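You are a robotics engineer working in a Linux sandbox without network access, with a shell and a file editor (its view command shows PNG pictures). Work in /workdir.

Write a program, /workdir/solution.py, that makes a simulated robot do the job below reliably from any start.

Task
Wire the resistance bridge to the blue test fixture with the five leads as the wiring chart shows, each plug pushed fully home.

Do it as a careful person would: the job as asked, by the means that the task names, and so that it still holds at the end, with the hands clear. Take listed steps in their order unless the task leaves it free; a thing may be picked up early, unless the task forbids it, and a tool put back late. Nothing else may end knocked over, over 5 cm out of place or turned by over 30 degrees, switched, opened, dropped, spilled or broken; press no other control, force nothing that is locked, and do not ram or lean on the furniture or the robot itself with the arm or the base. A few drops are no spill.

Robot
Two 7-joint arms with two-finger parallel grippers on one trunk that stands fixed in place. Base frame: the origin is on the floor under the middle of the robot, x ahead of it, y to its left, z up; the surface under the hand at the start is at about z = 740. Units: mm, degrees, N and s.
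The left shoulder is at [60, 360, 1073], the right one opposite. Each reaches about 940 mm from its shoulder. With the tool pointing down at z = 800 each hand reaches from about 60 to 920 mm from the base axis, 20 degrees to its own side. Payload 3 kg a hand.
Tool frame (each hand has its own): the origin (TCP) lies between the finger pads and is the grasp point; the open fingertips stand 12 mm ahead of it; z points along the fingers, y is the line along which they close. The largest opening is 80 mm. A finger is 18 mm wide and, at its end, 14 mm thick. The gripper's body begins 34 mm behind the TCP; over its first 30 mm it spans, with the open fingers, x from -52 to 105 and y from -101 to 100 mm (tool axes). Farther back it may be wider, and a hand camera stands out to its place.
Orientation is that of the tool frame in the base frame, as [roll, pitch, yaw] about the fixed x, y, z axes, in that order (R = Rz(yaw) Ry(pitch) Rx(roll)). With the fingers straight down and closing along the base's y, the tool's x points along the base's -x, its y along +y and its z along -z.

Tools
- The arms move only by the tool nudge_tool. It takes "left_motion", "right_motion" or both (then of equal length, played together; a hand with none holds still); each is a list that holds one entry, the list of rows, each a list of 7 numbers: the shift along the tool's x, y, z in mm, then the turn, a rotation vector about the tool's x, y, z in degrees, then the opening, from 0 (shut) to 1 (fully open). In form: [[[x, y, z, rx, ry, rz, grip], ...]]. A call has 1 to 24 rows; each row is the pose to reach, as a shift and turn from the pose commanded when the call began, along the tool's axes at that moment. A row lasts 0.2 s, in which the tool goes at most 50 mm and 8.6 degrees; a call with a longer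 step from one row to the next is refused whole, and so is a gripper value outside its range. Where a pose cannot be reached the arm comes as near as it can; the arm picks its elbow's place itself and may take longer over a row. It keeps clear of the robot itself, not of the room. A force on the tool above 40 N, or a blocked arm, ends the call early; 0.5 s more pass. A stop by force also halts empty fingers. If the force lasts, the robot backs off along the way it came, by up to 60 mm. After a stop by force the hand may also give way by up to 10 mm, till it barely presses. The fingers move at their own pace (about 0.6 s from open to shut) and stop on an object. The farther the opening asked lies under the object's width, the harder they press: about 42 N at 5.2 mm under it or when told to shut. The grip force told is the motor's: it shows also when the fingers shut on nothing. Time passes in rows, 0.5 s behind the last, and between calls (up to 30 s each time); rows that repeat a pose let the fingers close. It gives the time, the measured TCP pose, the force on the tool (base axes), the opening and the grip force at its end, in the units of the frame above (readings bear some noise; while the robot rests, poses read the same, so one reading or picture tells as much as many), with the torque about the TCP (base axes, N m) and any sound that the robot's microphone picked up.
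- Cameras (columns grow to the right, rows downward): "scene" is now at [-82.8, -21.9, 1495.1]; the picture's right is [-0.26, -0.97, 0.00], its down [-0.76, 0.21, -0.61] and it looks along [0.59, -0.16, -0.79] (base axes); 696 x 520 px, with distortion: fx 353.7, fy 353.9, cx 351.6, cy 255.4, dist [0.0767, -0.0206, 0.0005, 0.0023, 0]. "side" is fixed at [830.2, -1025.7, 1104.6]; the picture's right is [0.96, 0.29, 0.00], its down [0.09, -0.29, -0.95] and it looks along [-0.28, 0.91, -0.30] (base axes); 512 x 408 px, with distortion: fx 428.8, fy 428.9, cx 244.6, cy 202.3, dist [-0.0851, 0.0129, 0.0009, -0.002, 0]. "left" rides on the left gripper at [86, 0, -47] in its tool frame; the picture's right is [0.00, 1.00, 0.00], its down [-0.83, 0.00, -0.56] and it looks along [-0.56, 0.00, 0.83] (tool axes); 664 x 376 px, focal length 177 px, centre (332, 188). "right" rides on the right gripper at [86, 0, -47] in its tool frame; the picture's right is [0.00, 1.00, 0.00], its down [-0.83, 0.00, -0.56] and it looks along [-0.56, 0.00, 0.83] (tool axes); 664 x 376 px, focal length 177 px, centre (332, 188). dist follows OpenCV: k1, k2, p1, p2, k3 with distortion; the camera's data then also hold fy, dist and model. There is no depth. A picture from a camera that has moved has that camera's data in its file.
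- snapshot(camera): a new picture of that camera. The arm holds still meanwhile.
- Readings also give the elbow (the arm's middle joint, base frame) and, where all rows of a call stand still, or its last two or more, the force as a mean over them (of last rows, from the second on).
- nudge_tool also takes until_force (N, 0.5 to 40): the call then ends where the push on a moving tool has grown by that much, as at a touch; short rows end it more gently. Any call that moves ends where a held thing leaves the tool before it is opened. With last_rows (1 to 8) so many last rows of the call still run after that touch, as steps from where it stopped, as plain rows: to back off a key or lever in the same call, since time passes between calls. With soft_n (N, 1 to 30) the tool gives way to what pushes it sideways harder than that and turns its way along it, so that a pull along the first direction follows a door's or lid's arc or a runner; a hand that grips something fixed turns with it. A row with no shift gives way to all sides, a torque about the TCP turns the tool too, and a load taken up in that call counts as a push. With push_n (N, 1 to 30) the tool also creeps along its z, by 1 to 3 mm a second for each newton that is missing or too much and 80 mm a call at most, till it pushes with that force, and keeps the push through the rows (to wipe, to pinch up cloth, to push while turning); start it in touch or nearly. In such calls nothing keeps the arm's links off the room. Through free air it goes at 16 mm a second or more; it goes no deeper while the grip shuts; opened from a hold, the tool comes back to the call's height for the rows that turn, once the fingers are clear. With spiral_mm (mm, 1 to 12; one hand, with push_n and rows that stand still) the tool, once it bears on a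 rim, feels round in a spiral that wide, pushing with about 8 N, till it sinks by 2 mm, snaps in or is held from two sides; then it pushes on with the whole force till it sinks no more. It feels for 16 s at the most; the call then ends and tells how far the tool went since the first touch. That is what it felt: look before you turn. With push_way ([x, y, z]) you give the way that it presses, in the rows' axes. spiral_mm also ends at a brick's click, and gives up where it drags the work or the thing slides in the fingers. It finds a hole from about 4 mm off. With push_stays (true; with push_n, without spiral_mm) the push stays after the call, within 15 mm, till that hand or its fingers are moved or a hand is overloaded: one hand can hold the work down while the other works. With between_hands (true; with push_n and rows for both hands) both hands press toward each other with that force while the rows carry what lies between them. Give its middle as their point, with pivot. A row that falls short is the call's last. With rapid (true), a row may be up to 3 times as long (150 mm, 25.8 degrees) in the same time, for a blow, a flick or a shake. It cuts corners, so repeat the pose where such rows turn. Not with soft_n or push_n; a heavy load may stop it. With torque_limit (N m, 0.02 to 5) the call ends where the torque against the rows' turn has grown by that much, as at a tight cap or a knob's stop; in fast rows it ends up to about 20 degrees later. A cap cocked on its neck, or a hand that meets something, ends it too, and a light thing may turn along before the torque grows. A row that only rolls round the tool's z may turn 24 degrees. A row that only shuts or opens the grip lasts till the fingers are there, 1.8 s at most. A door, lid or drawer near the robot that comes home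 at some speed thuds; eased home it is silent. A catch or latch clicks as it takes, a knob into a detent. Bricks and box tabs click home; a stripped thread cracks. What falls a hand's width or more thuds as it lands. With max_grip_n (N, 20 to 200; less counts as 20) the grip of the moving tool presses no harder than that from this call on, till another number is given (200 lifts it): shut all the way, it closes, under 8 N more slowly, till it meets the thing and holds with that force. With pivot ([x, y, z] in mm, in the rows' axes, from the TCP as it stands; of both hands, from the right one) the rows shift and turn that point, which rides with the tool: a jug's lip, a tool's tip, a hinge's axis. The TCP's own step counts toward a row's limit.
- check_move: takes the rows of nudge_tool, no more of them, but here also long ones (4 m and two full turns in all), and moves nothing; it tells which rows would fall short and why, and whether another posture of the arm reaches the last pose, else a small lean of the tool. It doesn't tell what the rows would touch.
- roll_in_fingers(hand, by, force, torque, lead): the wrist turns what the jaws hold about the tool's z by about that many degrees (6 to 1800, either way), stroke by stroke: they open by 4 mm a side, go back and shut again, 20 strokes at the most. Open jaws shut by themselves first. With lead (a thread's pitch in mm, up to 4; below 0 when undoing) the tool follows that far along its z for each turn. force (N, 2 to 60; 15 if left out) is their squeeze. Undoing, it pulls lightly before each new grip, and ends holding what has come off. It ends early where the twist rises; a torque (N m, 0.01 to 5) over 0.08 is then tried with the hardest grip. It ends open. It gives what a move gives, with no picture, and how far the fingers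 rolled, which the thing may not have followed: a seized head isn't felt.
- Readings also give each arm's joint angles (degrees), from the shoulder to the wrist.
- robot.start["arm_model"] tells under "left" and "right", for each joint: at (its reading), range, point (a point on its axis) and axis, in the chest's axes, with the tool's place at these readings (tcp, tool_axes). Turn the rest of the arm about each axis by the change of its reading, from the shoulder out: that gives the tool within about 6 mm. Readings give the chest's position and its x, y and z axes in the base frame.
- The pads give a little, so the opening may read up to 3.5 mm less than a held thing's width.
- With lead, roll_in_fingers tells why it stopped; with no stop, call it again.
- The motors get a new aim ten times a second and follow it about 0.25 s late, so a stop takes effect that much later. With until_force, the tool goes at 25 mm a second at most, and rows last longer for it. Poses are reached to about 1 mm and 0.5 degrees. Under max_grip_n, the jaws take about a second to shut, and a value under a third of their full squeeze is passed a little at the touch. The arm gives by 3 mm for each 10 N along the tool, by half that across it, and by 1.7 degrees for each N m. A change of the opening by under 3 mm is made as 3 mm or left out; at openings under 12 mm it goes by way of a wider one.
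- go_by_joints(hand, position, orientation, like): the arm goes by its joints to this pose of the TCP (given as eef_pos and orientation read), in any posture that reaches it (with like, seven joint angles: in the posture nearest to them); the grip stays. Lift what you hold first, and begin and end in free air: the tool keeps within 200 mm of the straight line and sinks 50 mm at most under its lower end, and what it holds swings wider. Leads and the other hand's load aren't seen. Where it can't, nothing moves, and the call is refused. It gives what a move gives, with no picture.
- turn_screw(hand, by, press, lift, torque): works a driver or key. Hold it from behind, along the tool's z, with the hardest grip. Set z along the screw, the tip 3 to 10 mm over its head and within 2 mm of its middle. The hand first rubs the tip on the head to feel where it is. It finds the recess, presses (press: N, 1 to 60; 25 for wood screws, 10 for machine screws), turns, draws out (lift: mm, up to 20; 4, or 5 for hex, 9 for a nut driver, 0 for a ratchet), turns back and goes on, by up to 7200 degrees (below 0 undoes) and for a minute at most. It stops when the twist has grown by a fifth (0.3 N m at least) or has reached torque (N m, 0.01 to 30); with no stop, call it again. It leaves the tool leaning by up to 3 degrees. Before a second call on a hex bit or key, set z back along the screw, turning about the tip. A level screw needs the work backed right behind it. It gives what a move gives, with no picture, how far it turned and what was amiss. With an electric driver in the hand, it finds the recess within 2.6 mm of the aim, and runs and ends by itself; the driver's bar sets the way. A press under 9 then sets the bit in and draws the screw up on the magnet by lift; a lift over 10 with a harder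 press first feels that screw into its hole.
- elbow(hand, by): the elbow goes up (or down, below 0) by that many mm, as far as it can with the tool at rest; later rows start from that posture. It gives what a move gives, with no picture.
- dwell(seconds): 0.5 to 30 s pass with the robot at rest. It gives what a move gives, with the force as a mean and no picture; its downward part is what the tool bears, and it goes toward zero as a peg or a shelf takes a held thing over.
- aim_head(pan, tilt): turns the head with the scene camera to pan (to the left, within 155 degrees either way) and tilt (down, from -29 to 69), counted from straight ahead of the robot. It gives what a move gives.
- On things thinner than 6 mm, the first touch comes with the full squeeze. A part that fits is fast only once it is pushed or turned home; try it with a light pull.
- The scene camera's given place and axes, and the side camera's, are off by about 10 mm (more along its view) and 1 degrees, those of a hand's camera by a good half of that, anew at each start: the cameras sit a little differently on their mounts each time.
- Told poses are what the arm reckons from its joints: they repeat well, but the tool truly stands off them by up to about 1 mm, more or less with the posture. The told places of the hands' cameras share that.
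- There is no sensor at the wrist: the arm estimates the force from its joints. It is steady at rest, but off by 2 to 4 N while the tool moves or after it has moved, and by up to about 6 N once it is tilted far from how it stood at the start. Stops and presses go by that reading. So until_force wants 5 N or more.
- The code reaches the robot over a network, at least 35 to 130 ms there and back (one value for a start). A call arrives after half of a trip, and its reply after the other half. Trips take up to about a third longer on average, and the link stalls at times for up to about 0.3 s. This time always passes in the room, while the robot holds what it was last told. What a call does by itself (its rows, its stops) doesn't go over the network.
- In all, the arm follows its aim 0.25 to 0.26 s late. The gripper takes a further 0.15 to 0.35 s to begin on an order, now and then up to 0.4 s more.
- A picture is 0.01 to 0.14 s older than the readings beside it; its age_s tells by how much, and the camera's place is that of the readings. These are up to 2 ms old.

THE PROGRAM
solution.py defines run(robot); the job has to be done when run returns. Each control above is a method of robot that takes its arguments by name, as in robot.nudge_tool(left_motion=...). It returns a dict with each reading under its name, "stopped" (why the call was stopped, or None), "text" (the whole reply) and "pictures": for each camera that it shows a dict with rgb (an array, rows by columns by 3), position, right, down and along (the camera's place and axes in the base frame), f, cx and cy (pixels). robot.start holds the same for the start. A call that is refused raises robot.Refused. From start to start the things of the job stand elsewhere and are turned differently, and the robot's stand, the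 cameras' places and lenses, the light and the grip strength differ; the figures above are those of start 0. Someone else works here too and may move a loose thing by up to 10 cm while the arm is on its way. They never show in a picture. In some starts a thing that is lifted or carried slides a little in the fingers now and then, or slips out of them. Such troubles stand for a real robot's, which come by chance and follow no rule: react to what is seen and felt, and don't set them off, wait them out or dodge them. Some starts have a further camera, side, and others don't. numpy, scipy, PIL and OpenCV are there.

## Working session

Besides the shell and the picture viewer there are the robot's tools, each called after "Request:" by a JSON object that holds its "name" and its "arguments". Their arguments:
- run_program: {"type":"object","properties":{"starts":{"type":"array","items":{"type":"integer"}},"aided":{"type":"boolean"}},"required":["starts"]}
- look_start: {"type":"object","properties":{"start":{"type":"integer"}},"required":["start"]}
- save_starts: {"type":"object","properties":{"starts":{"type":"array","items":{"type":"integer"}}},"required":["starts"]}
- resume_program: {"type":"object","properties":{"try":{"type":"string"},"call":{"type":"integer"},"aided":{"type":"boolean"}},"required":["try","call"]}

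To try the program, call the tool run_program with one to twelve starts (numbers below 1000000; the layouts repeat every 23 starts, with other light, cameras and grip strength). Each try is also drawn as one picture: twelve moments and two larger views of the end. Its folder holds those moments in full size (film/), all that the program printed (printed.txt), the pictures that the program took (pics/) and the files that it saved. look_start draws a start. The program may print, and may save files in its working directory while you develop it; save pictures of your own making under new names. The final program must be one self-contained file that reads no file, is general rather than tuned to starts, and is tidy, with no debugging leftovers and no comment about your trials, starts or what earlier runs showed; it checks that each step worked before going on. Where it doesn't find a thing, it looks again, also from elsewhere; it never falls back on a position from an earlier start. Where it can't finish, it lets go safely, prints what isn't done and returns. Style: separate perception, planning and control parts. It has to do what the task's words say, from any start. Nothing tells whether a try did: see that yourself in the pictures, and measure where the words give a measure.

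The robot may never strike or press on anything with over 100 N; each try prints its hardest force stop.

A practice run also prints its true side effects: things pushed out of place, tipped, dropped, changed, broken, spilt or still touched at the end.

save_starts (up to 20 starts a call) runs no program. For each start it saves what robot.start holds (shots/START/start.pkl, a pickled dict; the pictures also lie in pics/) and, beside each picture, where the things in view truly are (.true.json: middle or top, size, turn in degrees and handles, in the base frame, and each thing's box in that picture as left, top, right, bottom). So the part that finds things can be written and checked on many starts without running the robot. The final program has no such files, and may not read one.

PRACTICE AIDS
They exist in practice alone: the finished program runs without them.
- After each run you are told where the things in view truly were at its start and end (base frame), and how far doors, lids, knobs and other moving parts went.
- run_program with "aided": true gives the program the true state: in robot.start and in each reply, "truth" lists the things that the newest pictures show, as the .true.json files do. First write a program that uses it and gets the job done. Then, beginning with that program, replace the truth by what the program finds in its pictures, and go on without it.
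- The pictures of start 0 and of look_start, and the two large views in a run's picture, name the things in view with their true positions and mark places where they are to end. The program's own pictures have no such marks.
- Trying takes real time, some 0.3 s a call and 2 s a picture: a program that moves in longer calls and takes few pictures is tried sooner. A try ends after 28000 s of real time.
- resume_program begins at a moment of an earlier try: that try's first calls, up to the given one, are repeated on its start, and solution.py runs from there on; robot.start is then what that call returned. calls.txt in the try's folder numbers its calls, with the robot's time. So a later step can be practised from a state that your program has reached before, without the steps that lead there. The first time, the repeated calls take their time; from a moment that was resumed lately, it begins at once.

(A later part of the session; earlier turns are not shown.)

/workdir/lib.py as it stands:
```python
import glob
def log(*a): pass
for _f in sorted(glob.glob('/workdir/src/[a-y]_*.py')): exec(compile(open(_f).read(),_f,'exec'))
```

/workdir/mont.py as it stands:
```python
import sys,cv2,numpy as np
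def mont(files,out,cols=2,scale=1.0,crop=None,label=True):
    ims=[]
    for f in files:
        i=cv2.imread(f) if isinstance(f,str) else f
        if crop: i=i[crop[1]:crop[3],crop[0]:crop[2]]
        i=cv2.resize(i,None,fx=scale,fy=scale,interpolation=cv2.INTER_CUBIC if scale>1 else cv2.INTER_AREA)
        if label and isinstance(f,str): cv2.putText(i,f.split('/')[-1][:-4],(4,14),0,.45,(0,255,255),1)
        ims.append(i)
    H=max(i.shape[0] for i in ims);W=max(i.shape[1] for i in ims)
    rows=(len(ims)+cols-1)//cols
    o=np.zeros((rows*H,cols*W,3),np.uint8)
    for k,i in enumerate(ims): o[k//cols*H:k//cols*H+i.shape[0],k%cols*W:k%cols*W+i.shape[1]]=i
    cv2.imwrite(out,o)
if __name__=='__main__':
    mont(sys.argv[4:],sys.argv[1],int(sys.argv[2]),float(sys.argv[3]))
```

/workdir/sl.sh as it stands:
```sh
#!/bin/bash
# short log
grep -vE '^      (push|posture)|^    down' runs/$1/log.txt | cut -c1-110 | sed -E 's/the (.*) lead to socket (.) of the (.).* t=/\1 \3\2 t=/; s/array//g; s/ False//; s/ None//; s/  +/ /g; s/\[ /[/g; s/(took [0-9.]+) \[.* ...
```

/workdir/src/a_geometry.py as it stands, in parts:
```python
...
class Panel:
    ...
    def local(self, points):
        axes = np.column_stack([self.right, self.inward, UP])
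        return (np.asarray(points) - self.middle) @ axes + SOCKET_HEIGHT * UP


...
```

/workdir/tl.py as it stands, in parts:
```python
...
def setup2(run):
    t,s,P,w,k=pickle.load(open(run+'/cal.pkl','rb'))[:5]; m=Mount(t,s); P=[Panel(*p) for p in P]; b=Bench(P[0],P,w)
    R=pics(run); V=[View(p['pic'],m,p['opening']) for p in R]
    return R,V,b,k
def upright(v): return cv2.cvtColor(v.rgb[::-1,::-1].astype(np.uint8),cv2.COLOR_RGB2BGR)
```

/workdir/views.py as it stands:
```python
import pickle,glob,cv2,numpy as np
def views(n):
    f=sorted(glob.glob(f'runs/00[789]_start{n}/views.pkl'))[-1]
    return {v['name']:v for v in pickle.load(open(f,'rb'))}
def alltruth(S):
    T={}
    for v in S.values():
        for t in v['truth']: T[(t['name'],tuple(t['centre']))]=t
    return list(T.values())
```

```bash
cd /workdir; ./sl.sh 018_start92; ./sl.sh 018_start105
```

```text
mount [-0. 0.3 -0.2] [-2.4 -7.6 -0.9] [[554.4, -40.6, 780.2], 45.0, [736.5, -217. , 780.2]
#p12 c32 black b5 t=39|plug|shift 4.8 beh 38 hd 110 lean 0 [-26.2 -124.7] [-30.9, -118.8], 126|took 0.0 z12.8|MISHAP the fingers shut on nothing
#p18 c50 black b5 t=65|plug [-44.9, -123.1], 123, '0.81'|measure 0.81 -> 0.85 dip -6.5 lift -1.4|insert 3.4 hd 122 lean 26 [-34.7 -125.3]|MISHAP a finger stands on another lead
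#p25 c70 black b5 t=93|plug [-44.6, -123.4], 122, '0.83'|shift 3.6 beh -20 hd 122 lean 0 [-64.1 -119.1] [-72.6, -109. ], 123|took 2.9 z-0.1
#p30 c94 black b5 t=133|measure 0.85 -> 0.88 dip -7.0 lift -0.7|insert 0.3 hd 117 lean 26 [-48.6 -115. ]|took 11.7 z-0.2|follow 0 0.71 [0.1 0. ] -0.3|enter 0.0 [0.7 7.1 -0. ]|rock 2.5:17.1 
#p33 c133 yellow f1 t=187|measure 0.89 -> 0.89 dip 1.8 lift 2.3|insert 1.2 hd -15 lean 22 [362.7 -102.7]|MISHAP a finger stands on another lead
#p35 c145 yellow f1 t=208|plug [371.4, -99.4], -25, '0.89'|shift 4.2 hd -10 lean 12 [362. -102.8] [353. , -121.5], -42|took 0.0 z12.5|MISHAP the fingers shut on nothing
#p40 c168 yellow f1 t=244|measure 0.89 -> 0.89 dip 1.8 lift 2.3|insert 1.6 beh 13 hd -11 lean 5 [360.9 -105.8]|MISHAP a finger stands on another lead
#p42 c182 yellow f1 t=268|plug [372.3, -100.3], -21, '0.89'|shift 4.2 beh 38 hd -19 lean 0 [337.4 -116.5] [316.6, -124.3], -40|took 3.1 z0.1
#p47 c207 yellow f1 t=315|measure 0.89 -> 0.90 dip 1.2 lift 2.1|insert 0.4 hd -24 lean 22 [343.8 -115.9]|MISHAP a finger stands on another lead
#p49 c222 yellow f1 t=340|plug [353.2, -112. ], -23, '0.90'|shift 2.5 hd 157 lean 0 [344. -115.7] [329.3, -115.3], 148|took 0.0 z|MISHAP the fingers shut on nothing
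#p54 c244 yellow f1 t=372|measure 0.90 -> 0.90 dip 0.5 lift 2.0|insert 0.1 hd -19 lean 14 [343.5 -116.5]|MISHAP a finger stands on another lead
#p56 c258 yellow f1 t=392|plug [352.2, -112.5], -19, '0.90'|shift 2.2 hd -19 lean 0 [343.2 -116.9] [329.3, -115.3], -31|took 0.0 z12.7|MISHAP the fingers shut on nothing
#p61 c281 yellow f1 t=428|measure 0.90 -> 0.90 dip 1.2 lift 2.2|insert 0.3 hd -18 lean 5 [345. -117.9]|MISHAP a finger stands on another lead
#p63 c295 yellow f1 t=452|plug [353.4, -113.4], -17, '0.90'|shift 2.9 hd -32 lean 0 [344.6 -118. ] [329.3, -115.3], -31|took 0.0 z12.5|MISHAP the fingers shut on nothing
#p68 c316 yellow f1 t=488|measure 0.89 -> 0.90 dip 1.8 lift 2.4|insert 0.4 hd -33 lean 22 [345.7 -118.9]|MISHAP a finger stands on another lead
#p70 c329 blue b4 t=512|SHORT row 3 row 3: joint 4 at its end 1 is at the shoulder; short by 4.0 mm and 0.0 degrees [-2.4|measure 0.88 -> 0.87 dip -2.3 lift -0.0|insert 0.0 hd 133 lean 26 [-68.7 -227. ]|took 11.6 z-0.2|follow 0 0.84 [0.2 -0.4] -0.3|enter 0.0 [0.4 12.5 0.1]
#p73 c359 red f2 t=563|measure 0.91 -> 0.91 dip -0.7 lift 1.7|insert 0.0 hd -42 lean 26 [352. -164.3]|took 11.6 z-0.3|follow 1 0.84 [-0.1 0. ] 0.3|enter 0.0 [-0. 6.9 0.1]
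#p76 c392 green b3 t=618|plug [-94.5, -26.7], 131, '0.86'|rake 8.6 beh 238 hd 44 lean 26 [142.7 -37.8] [142.7, -135. ], 44|raked [1.1 0.3 -0.2] [-3.1 -0.3 -0.7]
#p81 c411 green b3 t=649|plug [-73.5, -30.9], 107, '0.86'|rake 4.6 beh 38 hd 44 lean 26 [-39.5 -32.2] [-39.5, -135. ], 44|raked [-0.2 -1.3 -0.3] [-1.8 -0.5 -0.8]
#p87 c434 green b3 t=683|plug [-72.8, -33.9], 105, '0.86'|rake 4.6 beh 38 hd 44 lean 26 [-39.4 -35.4] [-39.4, -135. ], 44|raked [-0.6 0.4 -0.3] [-2.3 -1.2 -1.3]
#p93 c458 green b3 t=717|plug [-72. , -40.3], 102, '0.87'|rake 4.6 beh 38 hd 44 lean 26 [-39.9 -42.6] [-39.9, -135. ], 44|raked [-0.9 -0.2 0.4] [-1.5 -0.5 -0.3]
#p99 c481 green b3 t=750|plug [-69.9, -43.8], 101, '0.88'|rake 4.6 beh 38 hd 44 lean 26 [-37.7 -46.4] [-37.7, -135. ], 44|raked [-1. 0.9 0.4] [-2.1 -0.8 -0.6]
#p105 c500 green b3 t=780|plug [-70.4, -44.7], 102, '0.87'|rake 4.6 beh 38 hd 44 lean 26 [-38.1 -47.3] [-38.1, -135. ], 44|raked [-0.8 -0. 0.1] [-1.2 -1. -0.5]
#p111 c522 green b3 t=812|plug [-68.3, -47.2], 101, '0.87'|rake 4.4 hd 29 lean 26 [-54.8 -33.5] [-82., -135.], 29|raked [-0.3 0.4 -0.1] [-1.7 0.7 -0.2]
#p117 c543 green b3 t=846|plug [-99.4, -146.7], 137, '0.88'|measure 0.88 -> 0.88 dip -1.8 lift 0.8|insert 3.5 hd 137 lean 26 [-89. -146.2]|MISHAP a finger stands on another lead
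#p123 c562 green b3 t=875|plug [-99.5, -146.6], 137, '0.88'|shift 4.6 hd -43 lean 0 [-89.5 -146.2] [-91., -121.], -44|took 11.4 z3.9
#p128 c586 green b3 t=920|measure 0.89 -> 0.89 dip -1.8 lift -0.0|insert 0.0 hd 134 lean 26 [-90.6 -120.9]|took 11.6 z-0.3|follow 0 0.83 [0.3 0. ] 0.0|enter 0.0 [0.3 12.3 0. ]
#p131 c615 blue f3 t=969|measure 0.91 -> 0.90 dip -1.2 lift 1.0|insert 0.0 hd -31 lean 26 [351.6 -244.5]|took 11.7 z|follow 1 0.82 [-0.2 -0. ] 0.0|enter 0.0 [0.1 11.9 -0.1]
#p134 c646 yellow b2 t=1023|measure 0.86 -> 0.87 dip -1.2 lift 0.1|insert 0.0 hd 132 lean 26 [-140.6 -153.8]|took 11.6 z0.1|follow 0 0.81 [0.2 0.4] 0.3|enter 0.0 [0. 13.1 -0.3]
#p137 c673 black f4 t=1068|measure 0.93 -> 0.93 dip -7.5 lift -0.1|insert 0.0 hd -55 lean 26 [334.2 -132.9]|took 11.7 z0.1|follow 1 0.66 [-0.3 1.3] 0.6|enter 0.0 [-0.2 8.7 -0.2]
#p140 c713 red b1 t=1129|measure 0.87 -> 0.86 dip -1.2 lift 1.0|insert 0.0 hd 108 lean 26 [-80.7 -191.6]|took 11.7 z|follow 0 0.83 [0.4 0. ] 0.3|enter 0.0 [0.2 8.6 -0. ]
#p143 c746 green f5 t=1179|plug [340.9, -57.7], 7, '0.90'|measure 0.90 -> 0.89 dip 0.0 lift 2.3|insert 1.3 hd 27 lean 26 [335. -65.8]|took 11.9 z-0.2|follow 1 0.79 [0. 0.9] 0.3|enter 0.0 [0.4 12.5 -0.3]|END wall 1700|
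mount [-0.4 0.5 0.3] [-0.6 -5.6 -7.3] [[554.7, 99.4, 779.8], 45.0, [730.4, -91.1, 779.8], 
#p12 c30 black b5 t=39|SHORT arm can: row 3 row 3: the arm would meet the other arm; short by 20.0 mm and 0.0 degrees [-29.4|plug|shift 4.3 beh 38 hd 129 lean 0 [-101.5 -128.4] [-126.5, -130.3], 133|took 11.5 z0.6
#p19 c58 black b5 t=88|plug [-148.1, -130.1], 134, '0.80'|measure 0.80 -> 0.84 dip -6.0 lift -0.4|insert 0.3 hd 134 lean 26 [-138.1 -130.1]|took 11.5 z0.4|follow 0 0.70 [-0. 0.4] 0.0|enter 0.0 [0.3 12.9 -0.1]
#p27 c98 yellow f1 t=148|plug [385.7, -96. ], -45, '0.91'|shift 3.0 beh -5 hd -45 lean -24 [390.7 -96. ] [391.9, -128.1], -34|took 11.8 z
#p32 c121 yellow f1 t=191|measure 0.91 -> 0.90 dip 6.5 lift 1.7|insert 0.0 hd -36 lean 17 [377.5 -130.1]|took 11.5 z0.4|follow 1 0.84 [-0.4 0.9] 0.0|enter 0.0 [-0.1 8.2 -0.1]|rock 2.5:15.8|rock -2.5:18.1 SNAP
#p35 c159 blue b4 t=255|measure 0.88 -> 0.89 dip -1.8 lift 0.5|insert 0.0 hd 133 lean 26 [-129.7 -210. ]|took 11.5 z0.3|follow 0 0.88 [0.5 -0. ] 0.0|enter 0.0 [0.5 8.6 -0.1]|rock 2.5:15.1|rock -2.5:16.8|rock 5.0:17.7|rock -5.0:18.8 SNAP
#p38 c199 red f2 t=318|measure 0.91 -> 0.91 dip -1.2 lift 1.2|insert 0.0 hd -46 lean 26 [369.9 -179.8]|took 11.5 z0.4|follow 1 0.84 [-0.5 0. ] -0.3|enter 0.0 [-0.2 7.5 -0.2]|rock 2.5:15.1|rock -2.5:17.2 
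#p41 c239 green b3 t=382|plug [-89.9, -29.3], 140, '0.89'|shift 6.6 beh -20 hd 155 lean -46 [-109.8 -31.3] [-104.7, -132.2], 144|took 2.6 z0.4
#p46 c262 green b3 t=428|measure 0.86 -> 0.87 dip 1.8 lift 1.3|insert 0.0 hd 143 lean 22 [-69.2 -127.2]|took 11.8 z0.2|follow 0 0.87 [0. 0.4] 0.0|enter 0.0 [0.1 7.8 0. ]|rock 2.5:14.6|rock -2.5:17.|rock 5.0:17.8 SNAP
#p49 c300 blue f3 t=486|measure 0.91 -> 0.91 dip -1.2 lift 0.0|insert 0.0 hd -14 lean 26 [292.3 -231.9]|took 11.8 z0.6|follow 1 0.85 [-14.1 -4.5] -4.9|follow 1 0.80 [-0.2 -0.4] 0.3|enter 0.0 [0.2 12.2 -0.2]
#p53 c333 yellow b2 t=541|measure 0.86 -> 0.84 dip -0.7 lift 0.6|insert 0.0 hd 76 lean 26 [-34.1 -96.5]|took 11.5 z0.3|follow 0 0.88 [0. -0.] 0.0|enter 0.0 [-0.2 9.2 0. ]|rock 2.5:15.2|rock -2.5:15.4|rock 5.0:16.|rock -5.0:18.|rock 0.0:18.7 
#p56 c372 black f4 t=604|measure 0.90 -> 0.88 dip -5.8 lift -1.0|insert 0.0 hd -11 lean 26 [288.9 -153.9]|took 11.8 z0.4|follow 1 0.64 [0. -0.4] 0.3|enter 0.0 [-0.1 12.2 0. ]
#p59 c399 red b1 t=661|measure 0.88 -> 0.86 dip -0.7 lift 1.1|insert 0.0 hd 96 lean 26 [-55.3 -179.9]|took 11.8 z0.6|follow 0 0.86 [0.6 0.9] -0.3|enter 0.0 [-0. 13. -0.5]
#p62 c424 green f5 t=705|plug [392.7, -2.6], -48, '0.78'|shift 8.8 beh -20 hd -93 lean -24 [412.6 -3.7] [404.9, -178. ], -71|took 0.0 z5.2|MISHAP the fingers shut on nothing
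#p67 c444 green f5 t=739|SHORT row 4 row 4: joint 1 at its end 1 is at the shoulder; short by 1.0 mm and 6.0 degrees [-163.1|MISHAP the rows must be a list of 1 to 24 entries
#p67 c448 green f5 t=743|SHORT row 3 row 3: the arm is stretched; short by 1.0 mm and 5.0 degrees [-156.6|MISHAP the rows must be a list of 1 to 24 entries
#p67 c452 green f5 t=747|SHORT row 3 row 3: the arm is stretched; short by 1.0 mm and 7.0 degrees [-157.8|SHORT row 1 row 1: the arm is stretched; short by 1.0 mm and 5.0 degrees [-160.1|SHORT row 1 row 1: the arm is stretched; short by 1.0 mm and 4.0 degrees [-159.7|SHORT row 2 row 2: joint 2 at its end 1 is at the shoulder; short by 2.0 mm and 5.0 degrees [-158.3
#p72 c468 green f5 t=766|plug [392.2, 7.9], -35, '0.76'|shift 11.5 beh 338 hd -70 lean 0 [104. -136.7] [123.4, -140.5], -82|took 1.9 z0.3|shift stopped stopped in row 7 right hand: the force on the tool changed by as much as was asked; the co|MISHAP the lead is caught, or has slipped
#p77 c492 green f5 t=809|plug [392.6, -3.4], -44, '0.81'|shift 10.3 beh 218 hd 6 lean 20 [195. -78.6] [163.6, -151.9], -76|MISHAP the way down is blocked
#p82 c510 green f5 t=841|plug [392.9, -3.9], -45, '0.82'|shift 10.2 beh 238 hd 3 lean 20 [182. -93.7] [164.1, -151. ], -76|took 2.2 z3.6|shift stopped stopped in row 18 right hand: the force on the tool changed by as much as was asked; the c|MISHAP the lead is caught, or has slipped
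#p87 c535 green f5 t=885|plug [397.3, 76.2], -12, '0.82'|rake 11.8 beh 298 hd 74 lean 26 [155.2 -95.4] [178., -135.], 74|raked [0.3 -0.2 0.3] [-0.9 0.5 -0.5]
#p93 c557 green f5 t=918|plug [397.2, 74.9], -11, '0.80'|shift 12.0 beh 338 hd -56 lean 20 [126.1 -122.2] [145.6, -142.9], -80|took 3.0 z0.6|shift stopped stopped in row 13 right hand: the force on the tool changed by as much as was asked; the c|MISHAP the lead is caught, or has slipped
#p98 c582 green f5 t=963|plug [407.5, 35.2], -18, '0.90'|shift 9.8 beh 258 hd -7 lean 20 [199.5 -116.8] [188.4, -150.6], -77|took 0.0 z4.2|MISHAP the fingers shut on nothing
#p103 c604 green f5 t=1000|plug [407.2, 34.4], -18, '0.91'|shift 11.2 beh 318 hd -31 lean 20 [147.2 -146.3] [142.1, -137. ], -83|took 3.0 z0.7|END wall 2002|
```

```bash
cd /workdir; grep -A3 -E 'insert|shift' runs/018_start92/log.txt | grep -E 'down|insert|shift' | head -16 | cut -c1-150; python - <<'E'
import sys; sys.argv=['x']
from tl import *
R,V,b,k=setup2('runs/018_start92')
for i in (12,17,18,33,34,35,40,47,54,61,68):
    print(i,R[i]['opening'],[(t['name'][:3],b.frame.local(np.array(t['centre'],float)),t['yaw']-90,t['tilt']) for t in R[i]['truth'] if t['name'] in(('yellow banana plug',) if i>30 else ('black banana plug',)) and (b.frame.local(np.array(t['centre'],float))[0]>100)==(i>30)])
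mont([upright(V[i]) for i in (12,33,47,68)],'v/a.png',2)
E
```

```text
   shift 4.8 beh 38 hd 110 lean 0 op 16 [ -26.2 -124.7] (array([ -30.9, -118.8]), 126)
    down [-0.1 -0.3 11.9] [-0.3 -0.8  1.6] True [ -72.4  -61.1  114.8  135.1   84.2   53.1 -129.2]
   insert 3.4 beh 10 hd 122 lean 26 op 25 [ -34.7 -125.3] None
    down [ 0.7 -1.   3.1] [-2.4 -0.7  2.8] True [ -88.8  -52.7  119.1  133.2   89.8   68.9 -156.3]
   shift 3.6 beh -20 hd 122 lean 0 op 16 [ -64.1 -119.1] (array([ -72.6, -109. ]), 123)
    down [-0.6 -0.2 -0.1] [ 0.3 -0.5  0.8] True [ -68.9  -61.6  116.7  134.4   85.4   52.4 -137.4]
   insert 0.3 beh 10 hd 117 lean 26 op 25 [ -48.6 -115. ] None
    down [ 0.5  0.2 -0.2] [-2.5 -2.2  0.6] True [ -85.7  -54.6  118.6  133.3   94.6   68.9 -151.2]
   insert 1.2 beh 10 hd -15 lean 22 op 28 [ 362.7 -102.7] None
    down [-0.2  0.2  8.4] [-0.2  0.2  0.3] True [-120.   -83.1  113.1  101.8  100.3   46.2  -32. ]
   shift 4.2 beh 10 hd -10 lean 12 op 27 [ 362.  -102.8] (array([ 353. , -121.5]), -42)
    down [ 0.3  0.1 10. ] [-0.2 -0.1  0.6] True [-124.9  -80.2  112.8   97.4   89.2   56.1  -31.6]
   insert 1.6 beh 13 hd -11 lean 5 op 28 [ 360.9 -105.8] None
    down [ 0.1 -0.5 10.9] [-1.2 -0.7  1.2] True [-126.4  -82.6  109.8   94.2   86.5   64.8  -28.1]
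   shift 4.2 beh 38 hd -19 lean 0 op 16 [ 337.4 -116.5] (array([ 316.6, -124.3]), -40)
    down [-0.1  0.7  0. ] [-0.8 -0.5 -1. ] True [-125.5  -81.7  110.8   95.6   83.3   68.6  -18.7]
12 24.0 [('bla', array([ -42.3, -125. ,    5.8]), -58.0, 90)]
17 24.0 [('bla', array([ -42.3, -125. ,    5.8]), -58.0, 90)]
18 24.0 [('bla', array([ -42.3, -123.6,    5.8]), -58.0, 90)]
33 24.0 [('yel', array([372. , -99.3,   6.8]), -25.0, 88)]
34 24.0 [('yel', array([372. , -99.3,   6.8]), -25.0, 88)]
35 28.19810462655859 [('yel', array([372. , -99.3,   6.8]), -25.0, 87)]
40 24.0 [('yel', array([ 372. , -100.7,    6.8]), -21.0, 87)]
47 24.0 [('yel', array([ 353.6, -112.1,    6.8]), -25.0, 88)]
54 24.0 [('yel', array([ 353.6, -112.1,    6.8]), -19.0, 88)]
61 24.0 [('yel', array([ 353.6, -113.5,    6.8]), -18.0, 88)]
68 24.0 [('yel', array([ 355.1, -114.9,    6.8]), -24.0, 88)]
```

View /workdir/v/a.png

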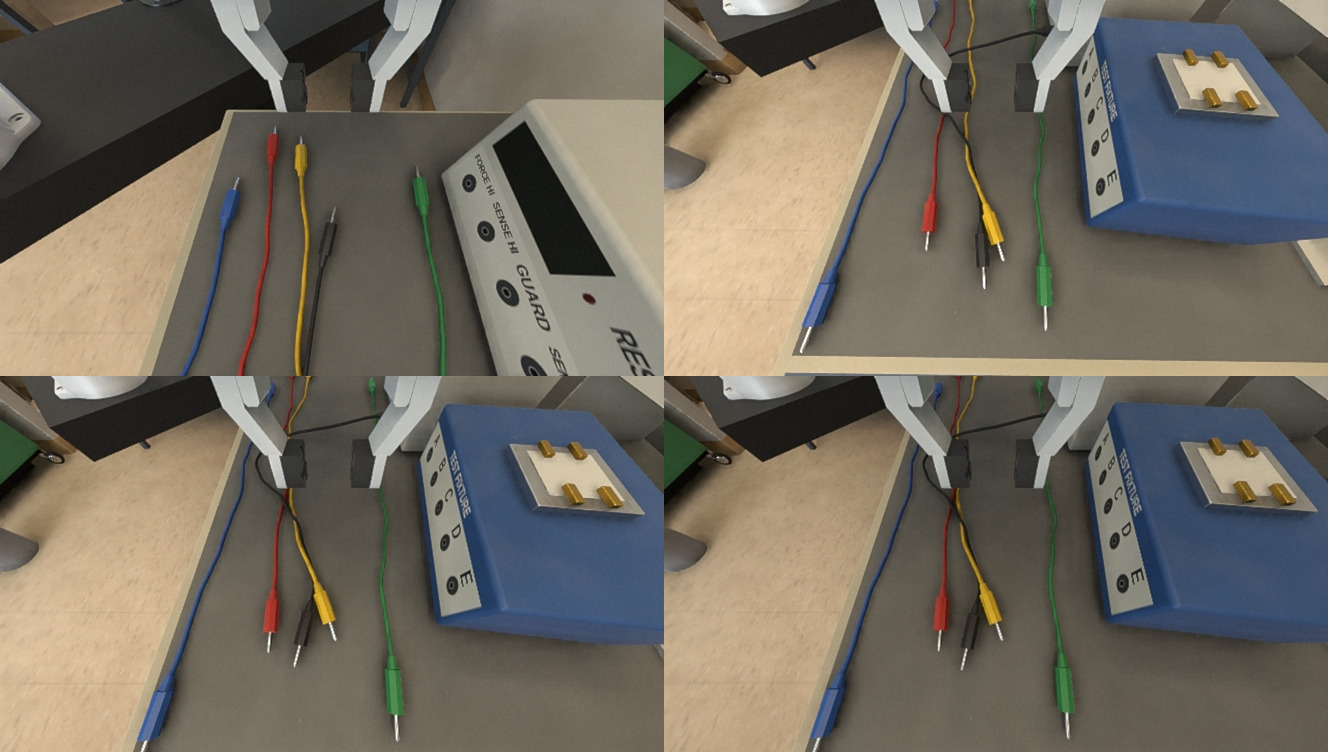

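```bash
cd /workdir && wc -l src/*.py && cat src/a_geometry.py src/b_sockets.py
```

```text
  180 src/a_geometry.py
  172 src/b_sockets.py
  226 src/c_leads.py
  139 src/d_print.py
  243 src/h_plan.py
  118 src/m_arm.py
  129 src/n_scout.py
  228 src/p_hand.py
  173 src/q_job.py
 1608 total
"""Wires the resistance bridge to the test fixture as the wiring chart shows.

The right hand does the work with its own camera.  Lengths are in mm, angles
in degrees, and all places are in the robot's base frame.
"""
import itertools
from dataclasses import dataclass, field, replace

import cv2
import numpy as np
from scipy import ndimage
from scipy.optimize import least_squares
from scipy.spatial import cKDTree
from scipy.spatial.transform import Rotation

# =============================================================================
# The things, and geometry
# =============================================================================

COLOURS = ("red", "yellow", "green", "blue", "black")
NOMINAL_TABLE = 740.0
SOCKET_HEIGHT = 40.0
SOCKET_PITCH = 42.0
SOCKET_RADIUS = 8.0
BRIDGE, FIXTURE = 0, 1
BOX_NAMES = ("bridge", "fixture")
PLUG_RADIUS = 6.5
PIN_TIP, BODY_FRONT, BODY_BACK, PLUG_END = 28.5, 10.5, -17.5, -28.5   # along a plug, from its middle
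WRIST_MIDDLE = 20.0
UP = np.array([0.0, 0.0, 1.0])


class Unfinished(Exception):
    """The job can't be carried on."""


def unit(vector):
    vector = np.asarray(vector, float)
    return vector / np.linalg.norm(vector)


def direction(heading):
    angle = np.radians(heading)
    return np.stack([np.cos(angle), np.sin(angle), 0.0 * angle], axis=-1)


def heading_of(vector):
    return np.degrees(np.arctan2(vector[1], vector[0]))


def wrap(angle):
    return (angle + 180.0) % 360.0 - 180.0


def unwound(heading):
    """A heading as it lies within the range of the wrist."""
    return WRIST_MIDDLE + wrap(heading - WRIST_MIDDLE)


def turned(rotation_vector):
    return Rotation.from_rotvec(rotation_vector, degrees=True).as_matrix()


def hand_axes(heading, lean):
    """Tool axes with the camera behind and the fingers leaning towards the heading."""
    ahead, angle = direction(heading), np.radians(lean)
    z = ahead * np.sin(angle) - UP * np.cos(angle)
    x = -ahead * np.cos(angle) - UP * np.sin(angle)
    return np.column_stack([x, np.cross(z, x), z])


@dataclass
class Pose:
    """A place of the TCP, with the heading and lean of hand_axes."""
    position: np.ndarray
    heading: float
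    lean: float

    @property
    def axes(self):
        return hand_axes(self.heading, self.lean)

    def shifted(self, shift):
        return Pose(self.position + shift, self.heading, self.lean)

    def at_height(self, height):
        return self.shifted((height - self.position[2]) * UP)

    def towards(self, other, share):
        return Pose(self.position + share * (other.position - self.position),
                    self.heading + share * (other.heading - self.heading),
                    self.lean + share * (other.lean - self.lean))


@dataclass
class Panel:
    """A row of five sockets: its middle, and the heading that leads into them."""
    middle: np.ndarray
    heading: float

    @property
    def inward(self):
        return direction(self.heading)

    @property
    def right(self):
        return direction(self.heading - 90.0)

    def socket(self, index):
        return self.middle + (index - 2) * SOCKET_PITCH * self.right

    def point(self, right, inward, height):
        """A place given from the foot of the middle socket."""
        return self.middle + right * self.right + inward * self.inward + (height - SOCKET_HEIGHT) * UP

    def local(self, points):
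        axes = np.column_stack([self.right, self.inward, UP])
        return (np.asarray(points) - self.middle) @ axes + SOCKET_HEIGHT * UP


@dataclass
class Block:
    """An upright box, given by its limits in a panel's frame."""
    frame: Panel
    low: tuple
    high: tuple

    def distance(self, points):
        """Distance of points from the box, below 0 inside it."""
        local = self.frame.local(points)
        beyond = np.maximum(self.low - local, local - self.high)
        return np.linalg.norm(np.maximum(beyond, 0), axis=-1) + np.minimum(beyond.max(axis=-1), 0)

    def hides(self, eye, points):
        """Whether the box stands between the eye and each point."""
        start = self.frame.local(eye)
        rays = self.frame.local(points) - start + 1e-6
        near, far = (self.low - start) / rays, (self.high - start) / rays
        entry, leave = np.minimum(near, far).max(axis=-1), np.maximum(near, far).min(axis=-1)
        return (entry < leave) & (entry < 1) & (leave > 0)


@dataclass
class Plug:
    """A loose plug: its middle, the heading of its pin, how well it was seen, and how far its pin dips."""
    colour: str
    middle: np.ndarray
    heading: float
    score: float = 0.0
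    dip: float = 0.0

    def along(self, distance):
        angle = np.radians(self.dip)
        return self.middle + distance * (np.cos(angle) * direction(self.heading) - np.sin(angle) * UP)


@dataclass
class Bench:
    """What is known of the work place.  The frame is the bridge's front as first found."""
    frame: Panel
    panels: list
    white: np.ndarray = field(default_factory=lambda: np.ones(3))
    plugged: dict = field(default_factory=dict)

    @property
    def table(self):
        return self.frame.middle[2] - SOCKET_HEIGHT

    def boxes(self):
        return [Block(self.panels[BRIDGE], (-113, 0, 0), (113, 150, 105)),
                Block(self.panels[FIXTURE], (-116, 0, 0), (116, 150, 82))]

    def plugged_sockets(self, box):
        return [index for number, index in self.plugged if number == box]

    def seated_plugs(self, bottom=SOCKET_HEIGHT - 7):
        return [Block(self.panels[number], ((index - 2) * SOCKET_PITCH - 7, -42, bottom),
                      ((index - 2) * SOCKET_PITCH + 7, 0, SOCKET_HEIGHT + 7))
                for number, index in self.plugged]


# =============================================================================
# Perception: pictures, sockets and the camera's mount
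# =============================================================================

class Mount:
    """How the hand camera truly sits against its told place, in its own axes."""

    def __init__(self, turn=(0, 0, 0), shift=(0, 0, 0)):
        self.turn, self.shift = np.array(turn, float), np.array(shift, float)
        self.rotation = turned(self.turn)


class View:
    """A picture with the place of its camera."""

    def __init__(self, picture, mount, opening=80.0):
        self.opening = opening
        self.rgb = np.asarray(picture["rgb"], np.float32)
        self.grey = self.rgb.mean(axis=2)
        self.focal = float(picture["f"])
        self.centre = np.array([picture["cx"], picture["cy"]], float) - 0.5
        self.told_position = np.array(picture["position"], float)
        axes = np.column_stack([picture["right"], picture["down"], picture["along"]])
        self.told_axes = Rotation.from_matrix(axes).as_matrix()
        self.set_mount(mount)

    def set_mount(self, mount):
        self.position = self.told_position + self.told_axes @ mount.shift
        self.axes = self.told_axes @ mount.rotation

    def project(self, points):
        seen = (np.asarray(points) - self.position) @ self.axes
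        depth = np.where(seen[..., 2:] > 1.0, seen[..., 2:], 1e-3)
        return seen[..., :2] / depth * self.focal + self.centre

    def at_height(self, pixels, height):
        """Where the rays of these pixels meet a level plane; NaN if they don't."""
        flat = (np.asarray(pixels, float) - self.centre) / self.focal
        rays = np.concatenate([flat, np.ones_like(flat[..., :1])], axis=-1) @ self.axes.T
        with np.errstate(divide="ignore", invalid="ignore"):
            reach = (height - self.position[2]) / rays[..., 2:]
        return self.position + np.where(reach > 0, reach, np.nan) * rays

    def sample(self, image, points):
        """The image's values at a 2-D array of places; NaN outside the picture."""
        pixels = np.clip(self.project(points), -1e4, 1e4).astype(np.float32)
        return cv2.remap(image, pixels[..., 0], pixels[..., 1], cv2.INTER_LINEAR,
                         borderMode=cv2.BORDER_CONSTANT, borderValue=(np.nan,) * 3)


def dark_spots(view):
    """Pixels at the middles of small, compact dark patches on a light ground."""
    grey = cv2.GaussianBlur(view.grey, (0, 0), 0.6)
    ground = cv2.morphologyEx(grey, cv2.MORPH_CLOSE, np.ones((25, 25), np.uint8))
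    spots = []
    for level in (0.55, 0.65, 0.75):
        count, _, stats, middles = cv2.connectedComponentsWithStats((grey < level * ground).astype(np.uint8))
        for (_, _, width, height, area), middle in zip(stats[1:], middles[1:]):
            if 6 <= area <= 900 and area > 0.45 * width * height and max(width, height) < 3.5 * min(width, height):
                if all(np.hypot(*(middle - other)) > 2 for other in spots):
                    spots.append(middle)
    return np.array(spots).reshape(-1, 2)


def socket_outline(view, panel, index):
    """The pixel at the middle of a socket's dark disc near its expected place, or None."""
    angles = np.linspace(0, 2 * np.pi, 32, endpoint=False)
    spokes = np.column_stack([np.cos(angles), np.sin(angles)])
    radii = np.arange(5.0, 11.6, 0.25)
    plane = np.array([panel.right, UP])
    steps = np.arange(-18.0, 18.1, 0.5)
    grid = np.stack(np.meshgrid(steps, steps), axis=-1)
    patch = view.sample(view.grey, panel.socket(index) + grid @ plane)
    if not np.isfinite(patch).all():
        return None
    inner = np.hypot(*grid[14:-14, 14:-14].transpose(2, 0, 1))
    template = np.clip(inner - SOCKET_RADIUS + 0.5, 0, 1).astype(np.float32)
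    match = cv2.matchTemplate(patch, template, cv2.TM_CCOEFF_NORMED, mask=(inner <= 11).astype(np.float32))
    row, column = np.unravel_index(np.nanargmax(match), match.shape)
    middle = np.array([column - 14, row - 14]) * 0.5
    for _ in range(2):
        rays = view.sample(view.grey, panel.socket(index) + (middle + spokes[:, None] * radii[:, None]) @ plane)
        dark, light = np.median(rays[:, :4]), np.median(rays[:, -6:])
        if not dark < 0.7 * light:
            return None
        edge = radii[0] - 0.125 + 0.25 * np.clip((light - rays) / (light - dark), 0, 1).sum(axis=1)
        clean = (np.abs(rays[:, -6:].mean(axis=1) - light) < 0.3 * (light - dark)) & (rays[:, 0] < (dark + light) / 2)
        if clean.sum() < 24:
            return None
        terms = np.column_stack([spokes, np.ones(len(spokes))])[clean]
        fit = np.linalg.lstsq(terms, edge[clean], rcond=None)[0]
        middle = middle + fit[:2]
    if abs(fit[2] - SOCKET_RADIUS) > 1.3 or np.std(terms @ fit - edge[clean]) > 0.6:
        return None
    return view.project(panel.socket(index) + middle @ plane)


def sight_sockets(view, panel):
    """The sockets of a panel that a picture shows plainly, as (index, pixel)."""
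    if (panel.middle - view.position) @ panel.inward < 30:
        return []
    found = [(index, socket_outline(view, panel, index)) for index in range(5)]
    return [(index, pixel) for index, pixel in found if pixel is not None]


def find_panels(view, table):
    """All rows of five sockets in a picture."""
    places = view.at_height(dark_spots(view), table + SOCKET_HEIGHT)
    places = places[np.linalg.norm(places - view.position, axis=1) < 800]
    if len(places) < 5:
        return []
    tree, rows = cKDTree(places), []
    for first, last in tree.query_pairs(4.5 * SOCKET_PITCH):
        span = places[last] - places[first]
        if np.linalg.norm(span) < 3.6 * SOCKET_PITCH:
            continue
        misses, members = tree.query(places[first] + np.outer(np.arange(5) / 4, span))
        if misses.max() > 4.0:
            continue
        panel = Panel(places[members].mean(axis=0), heading_of(span) + 90.0)
        if (panel.middle - view.position) @ panel.inward < 0:
            panel.heading = wrap(panel.heading + 180.0)
        rows.append((len(sight_sockets(view, panel)), -misses.sum(), panel))
    panels = []
    for plain, _, panel in sorted(rows, key=lambda row: row[:2], reverse=True):
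        if plain >= 3 and all(np.linalg.norm(panel.middle - other.middle) > 150 for other in panels):
            panels.append(panel)
    return panels


def calibrate(views, panels, mount):
    """Fits the camera's mount and the panels to the sockets that several views show."""
    for view in views:
        view.set_mount(mount)
    sightings = [(view, number, index, pixel) for view in views for number, panel in enumerate(panels)
                 for index, pixel in sight_sockets(view, panel)]

    def unpack(values):
        rows = values[7:].reshape(-1, 3)
        return (Mount(values[:3], values[3:6]),
                [Panel(np.array([x, y, values[6]]), heading) for x, y, heading in rows])

    def errors(values):
        trial, rows = unpack(values)
        for view in views:
            view.set_mount(trial)
        misses = [view.project(rows[number].socket(index)) - pixel for view, number, index, pixel in sightings]
        return np.concatenate(misses + [0.2 * values[:3], 0.04 * values[3:6]])

    guess = np.concatenate([mount.turn, mount.shift, [panels[0].middle[2]]]
                           + [[*panel.middle[:2], panel.heading] for panel in panels])
    fit = least_squares(errors, guess, loss="soft_l1", f_scale=0.5)
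    return (*unpack(fit.x), errors(fit.x)[:-6].reshape(-1, 2))



def median_colour(view, places):
    return np.nanmedian(view.sample(view.rgb, places).reshape(-1, 3), axis=0)


def blueness(view, panel):
    """How blue the case is above a row of sockets."""
    red, _, blue = median_colour(view, panel.point(np.arange(-100.0, 100.0)[None, :, None], 10.0, 78.0))
    return (blue - red) / (blue + red)


def mat_colour(view, frame):
    """The light's tint, from the grey mat in front of the panels."""
    colour = median_colour(view, frame.point(np.arange(-250.0, 250.0, 5.0)[None, :, None],
                                             np.arange(-200.0, -60.0, 5.0)[:, None, None], 0.0))
    return colour / colour.mean()
```

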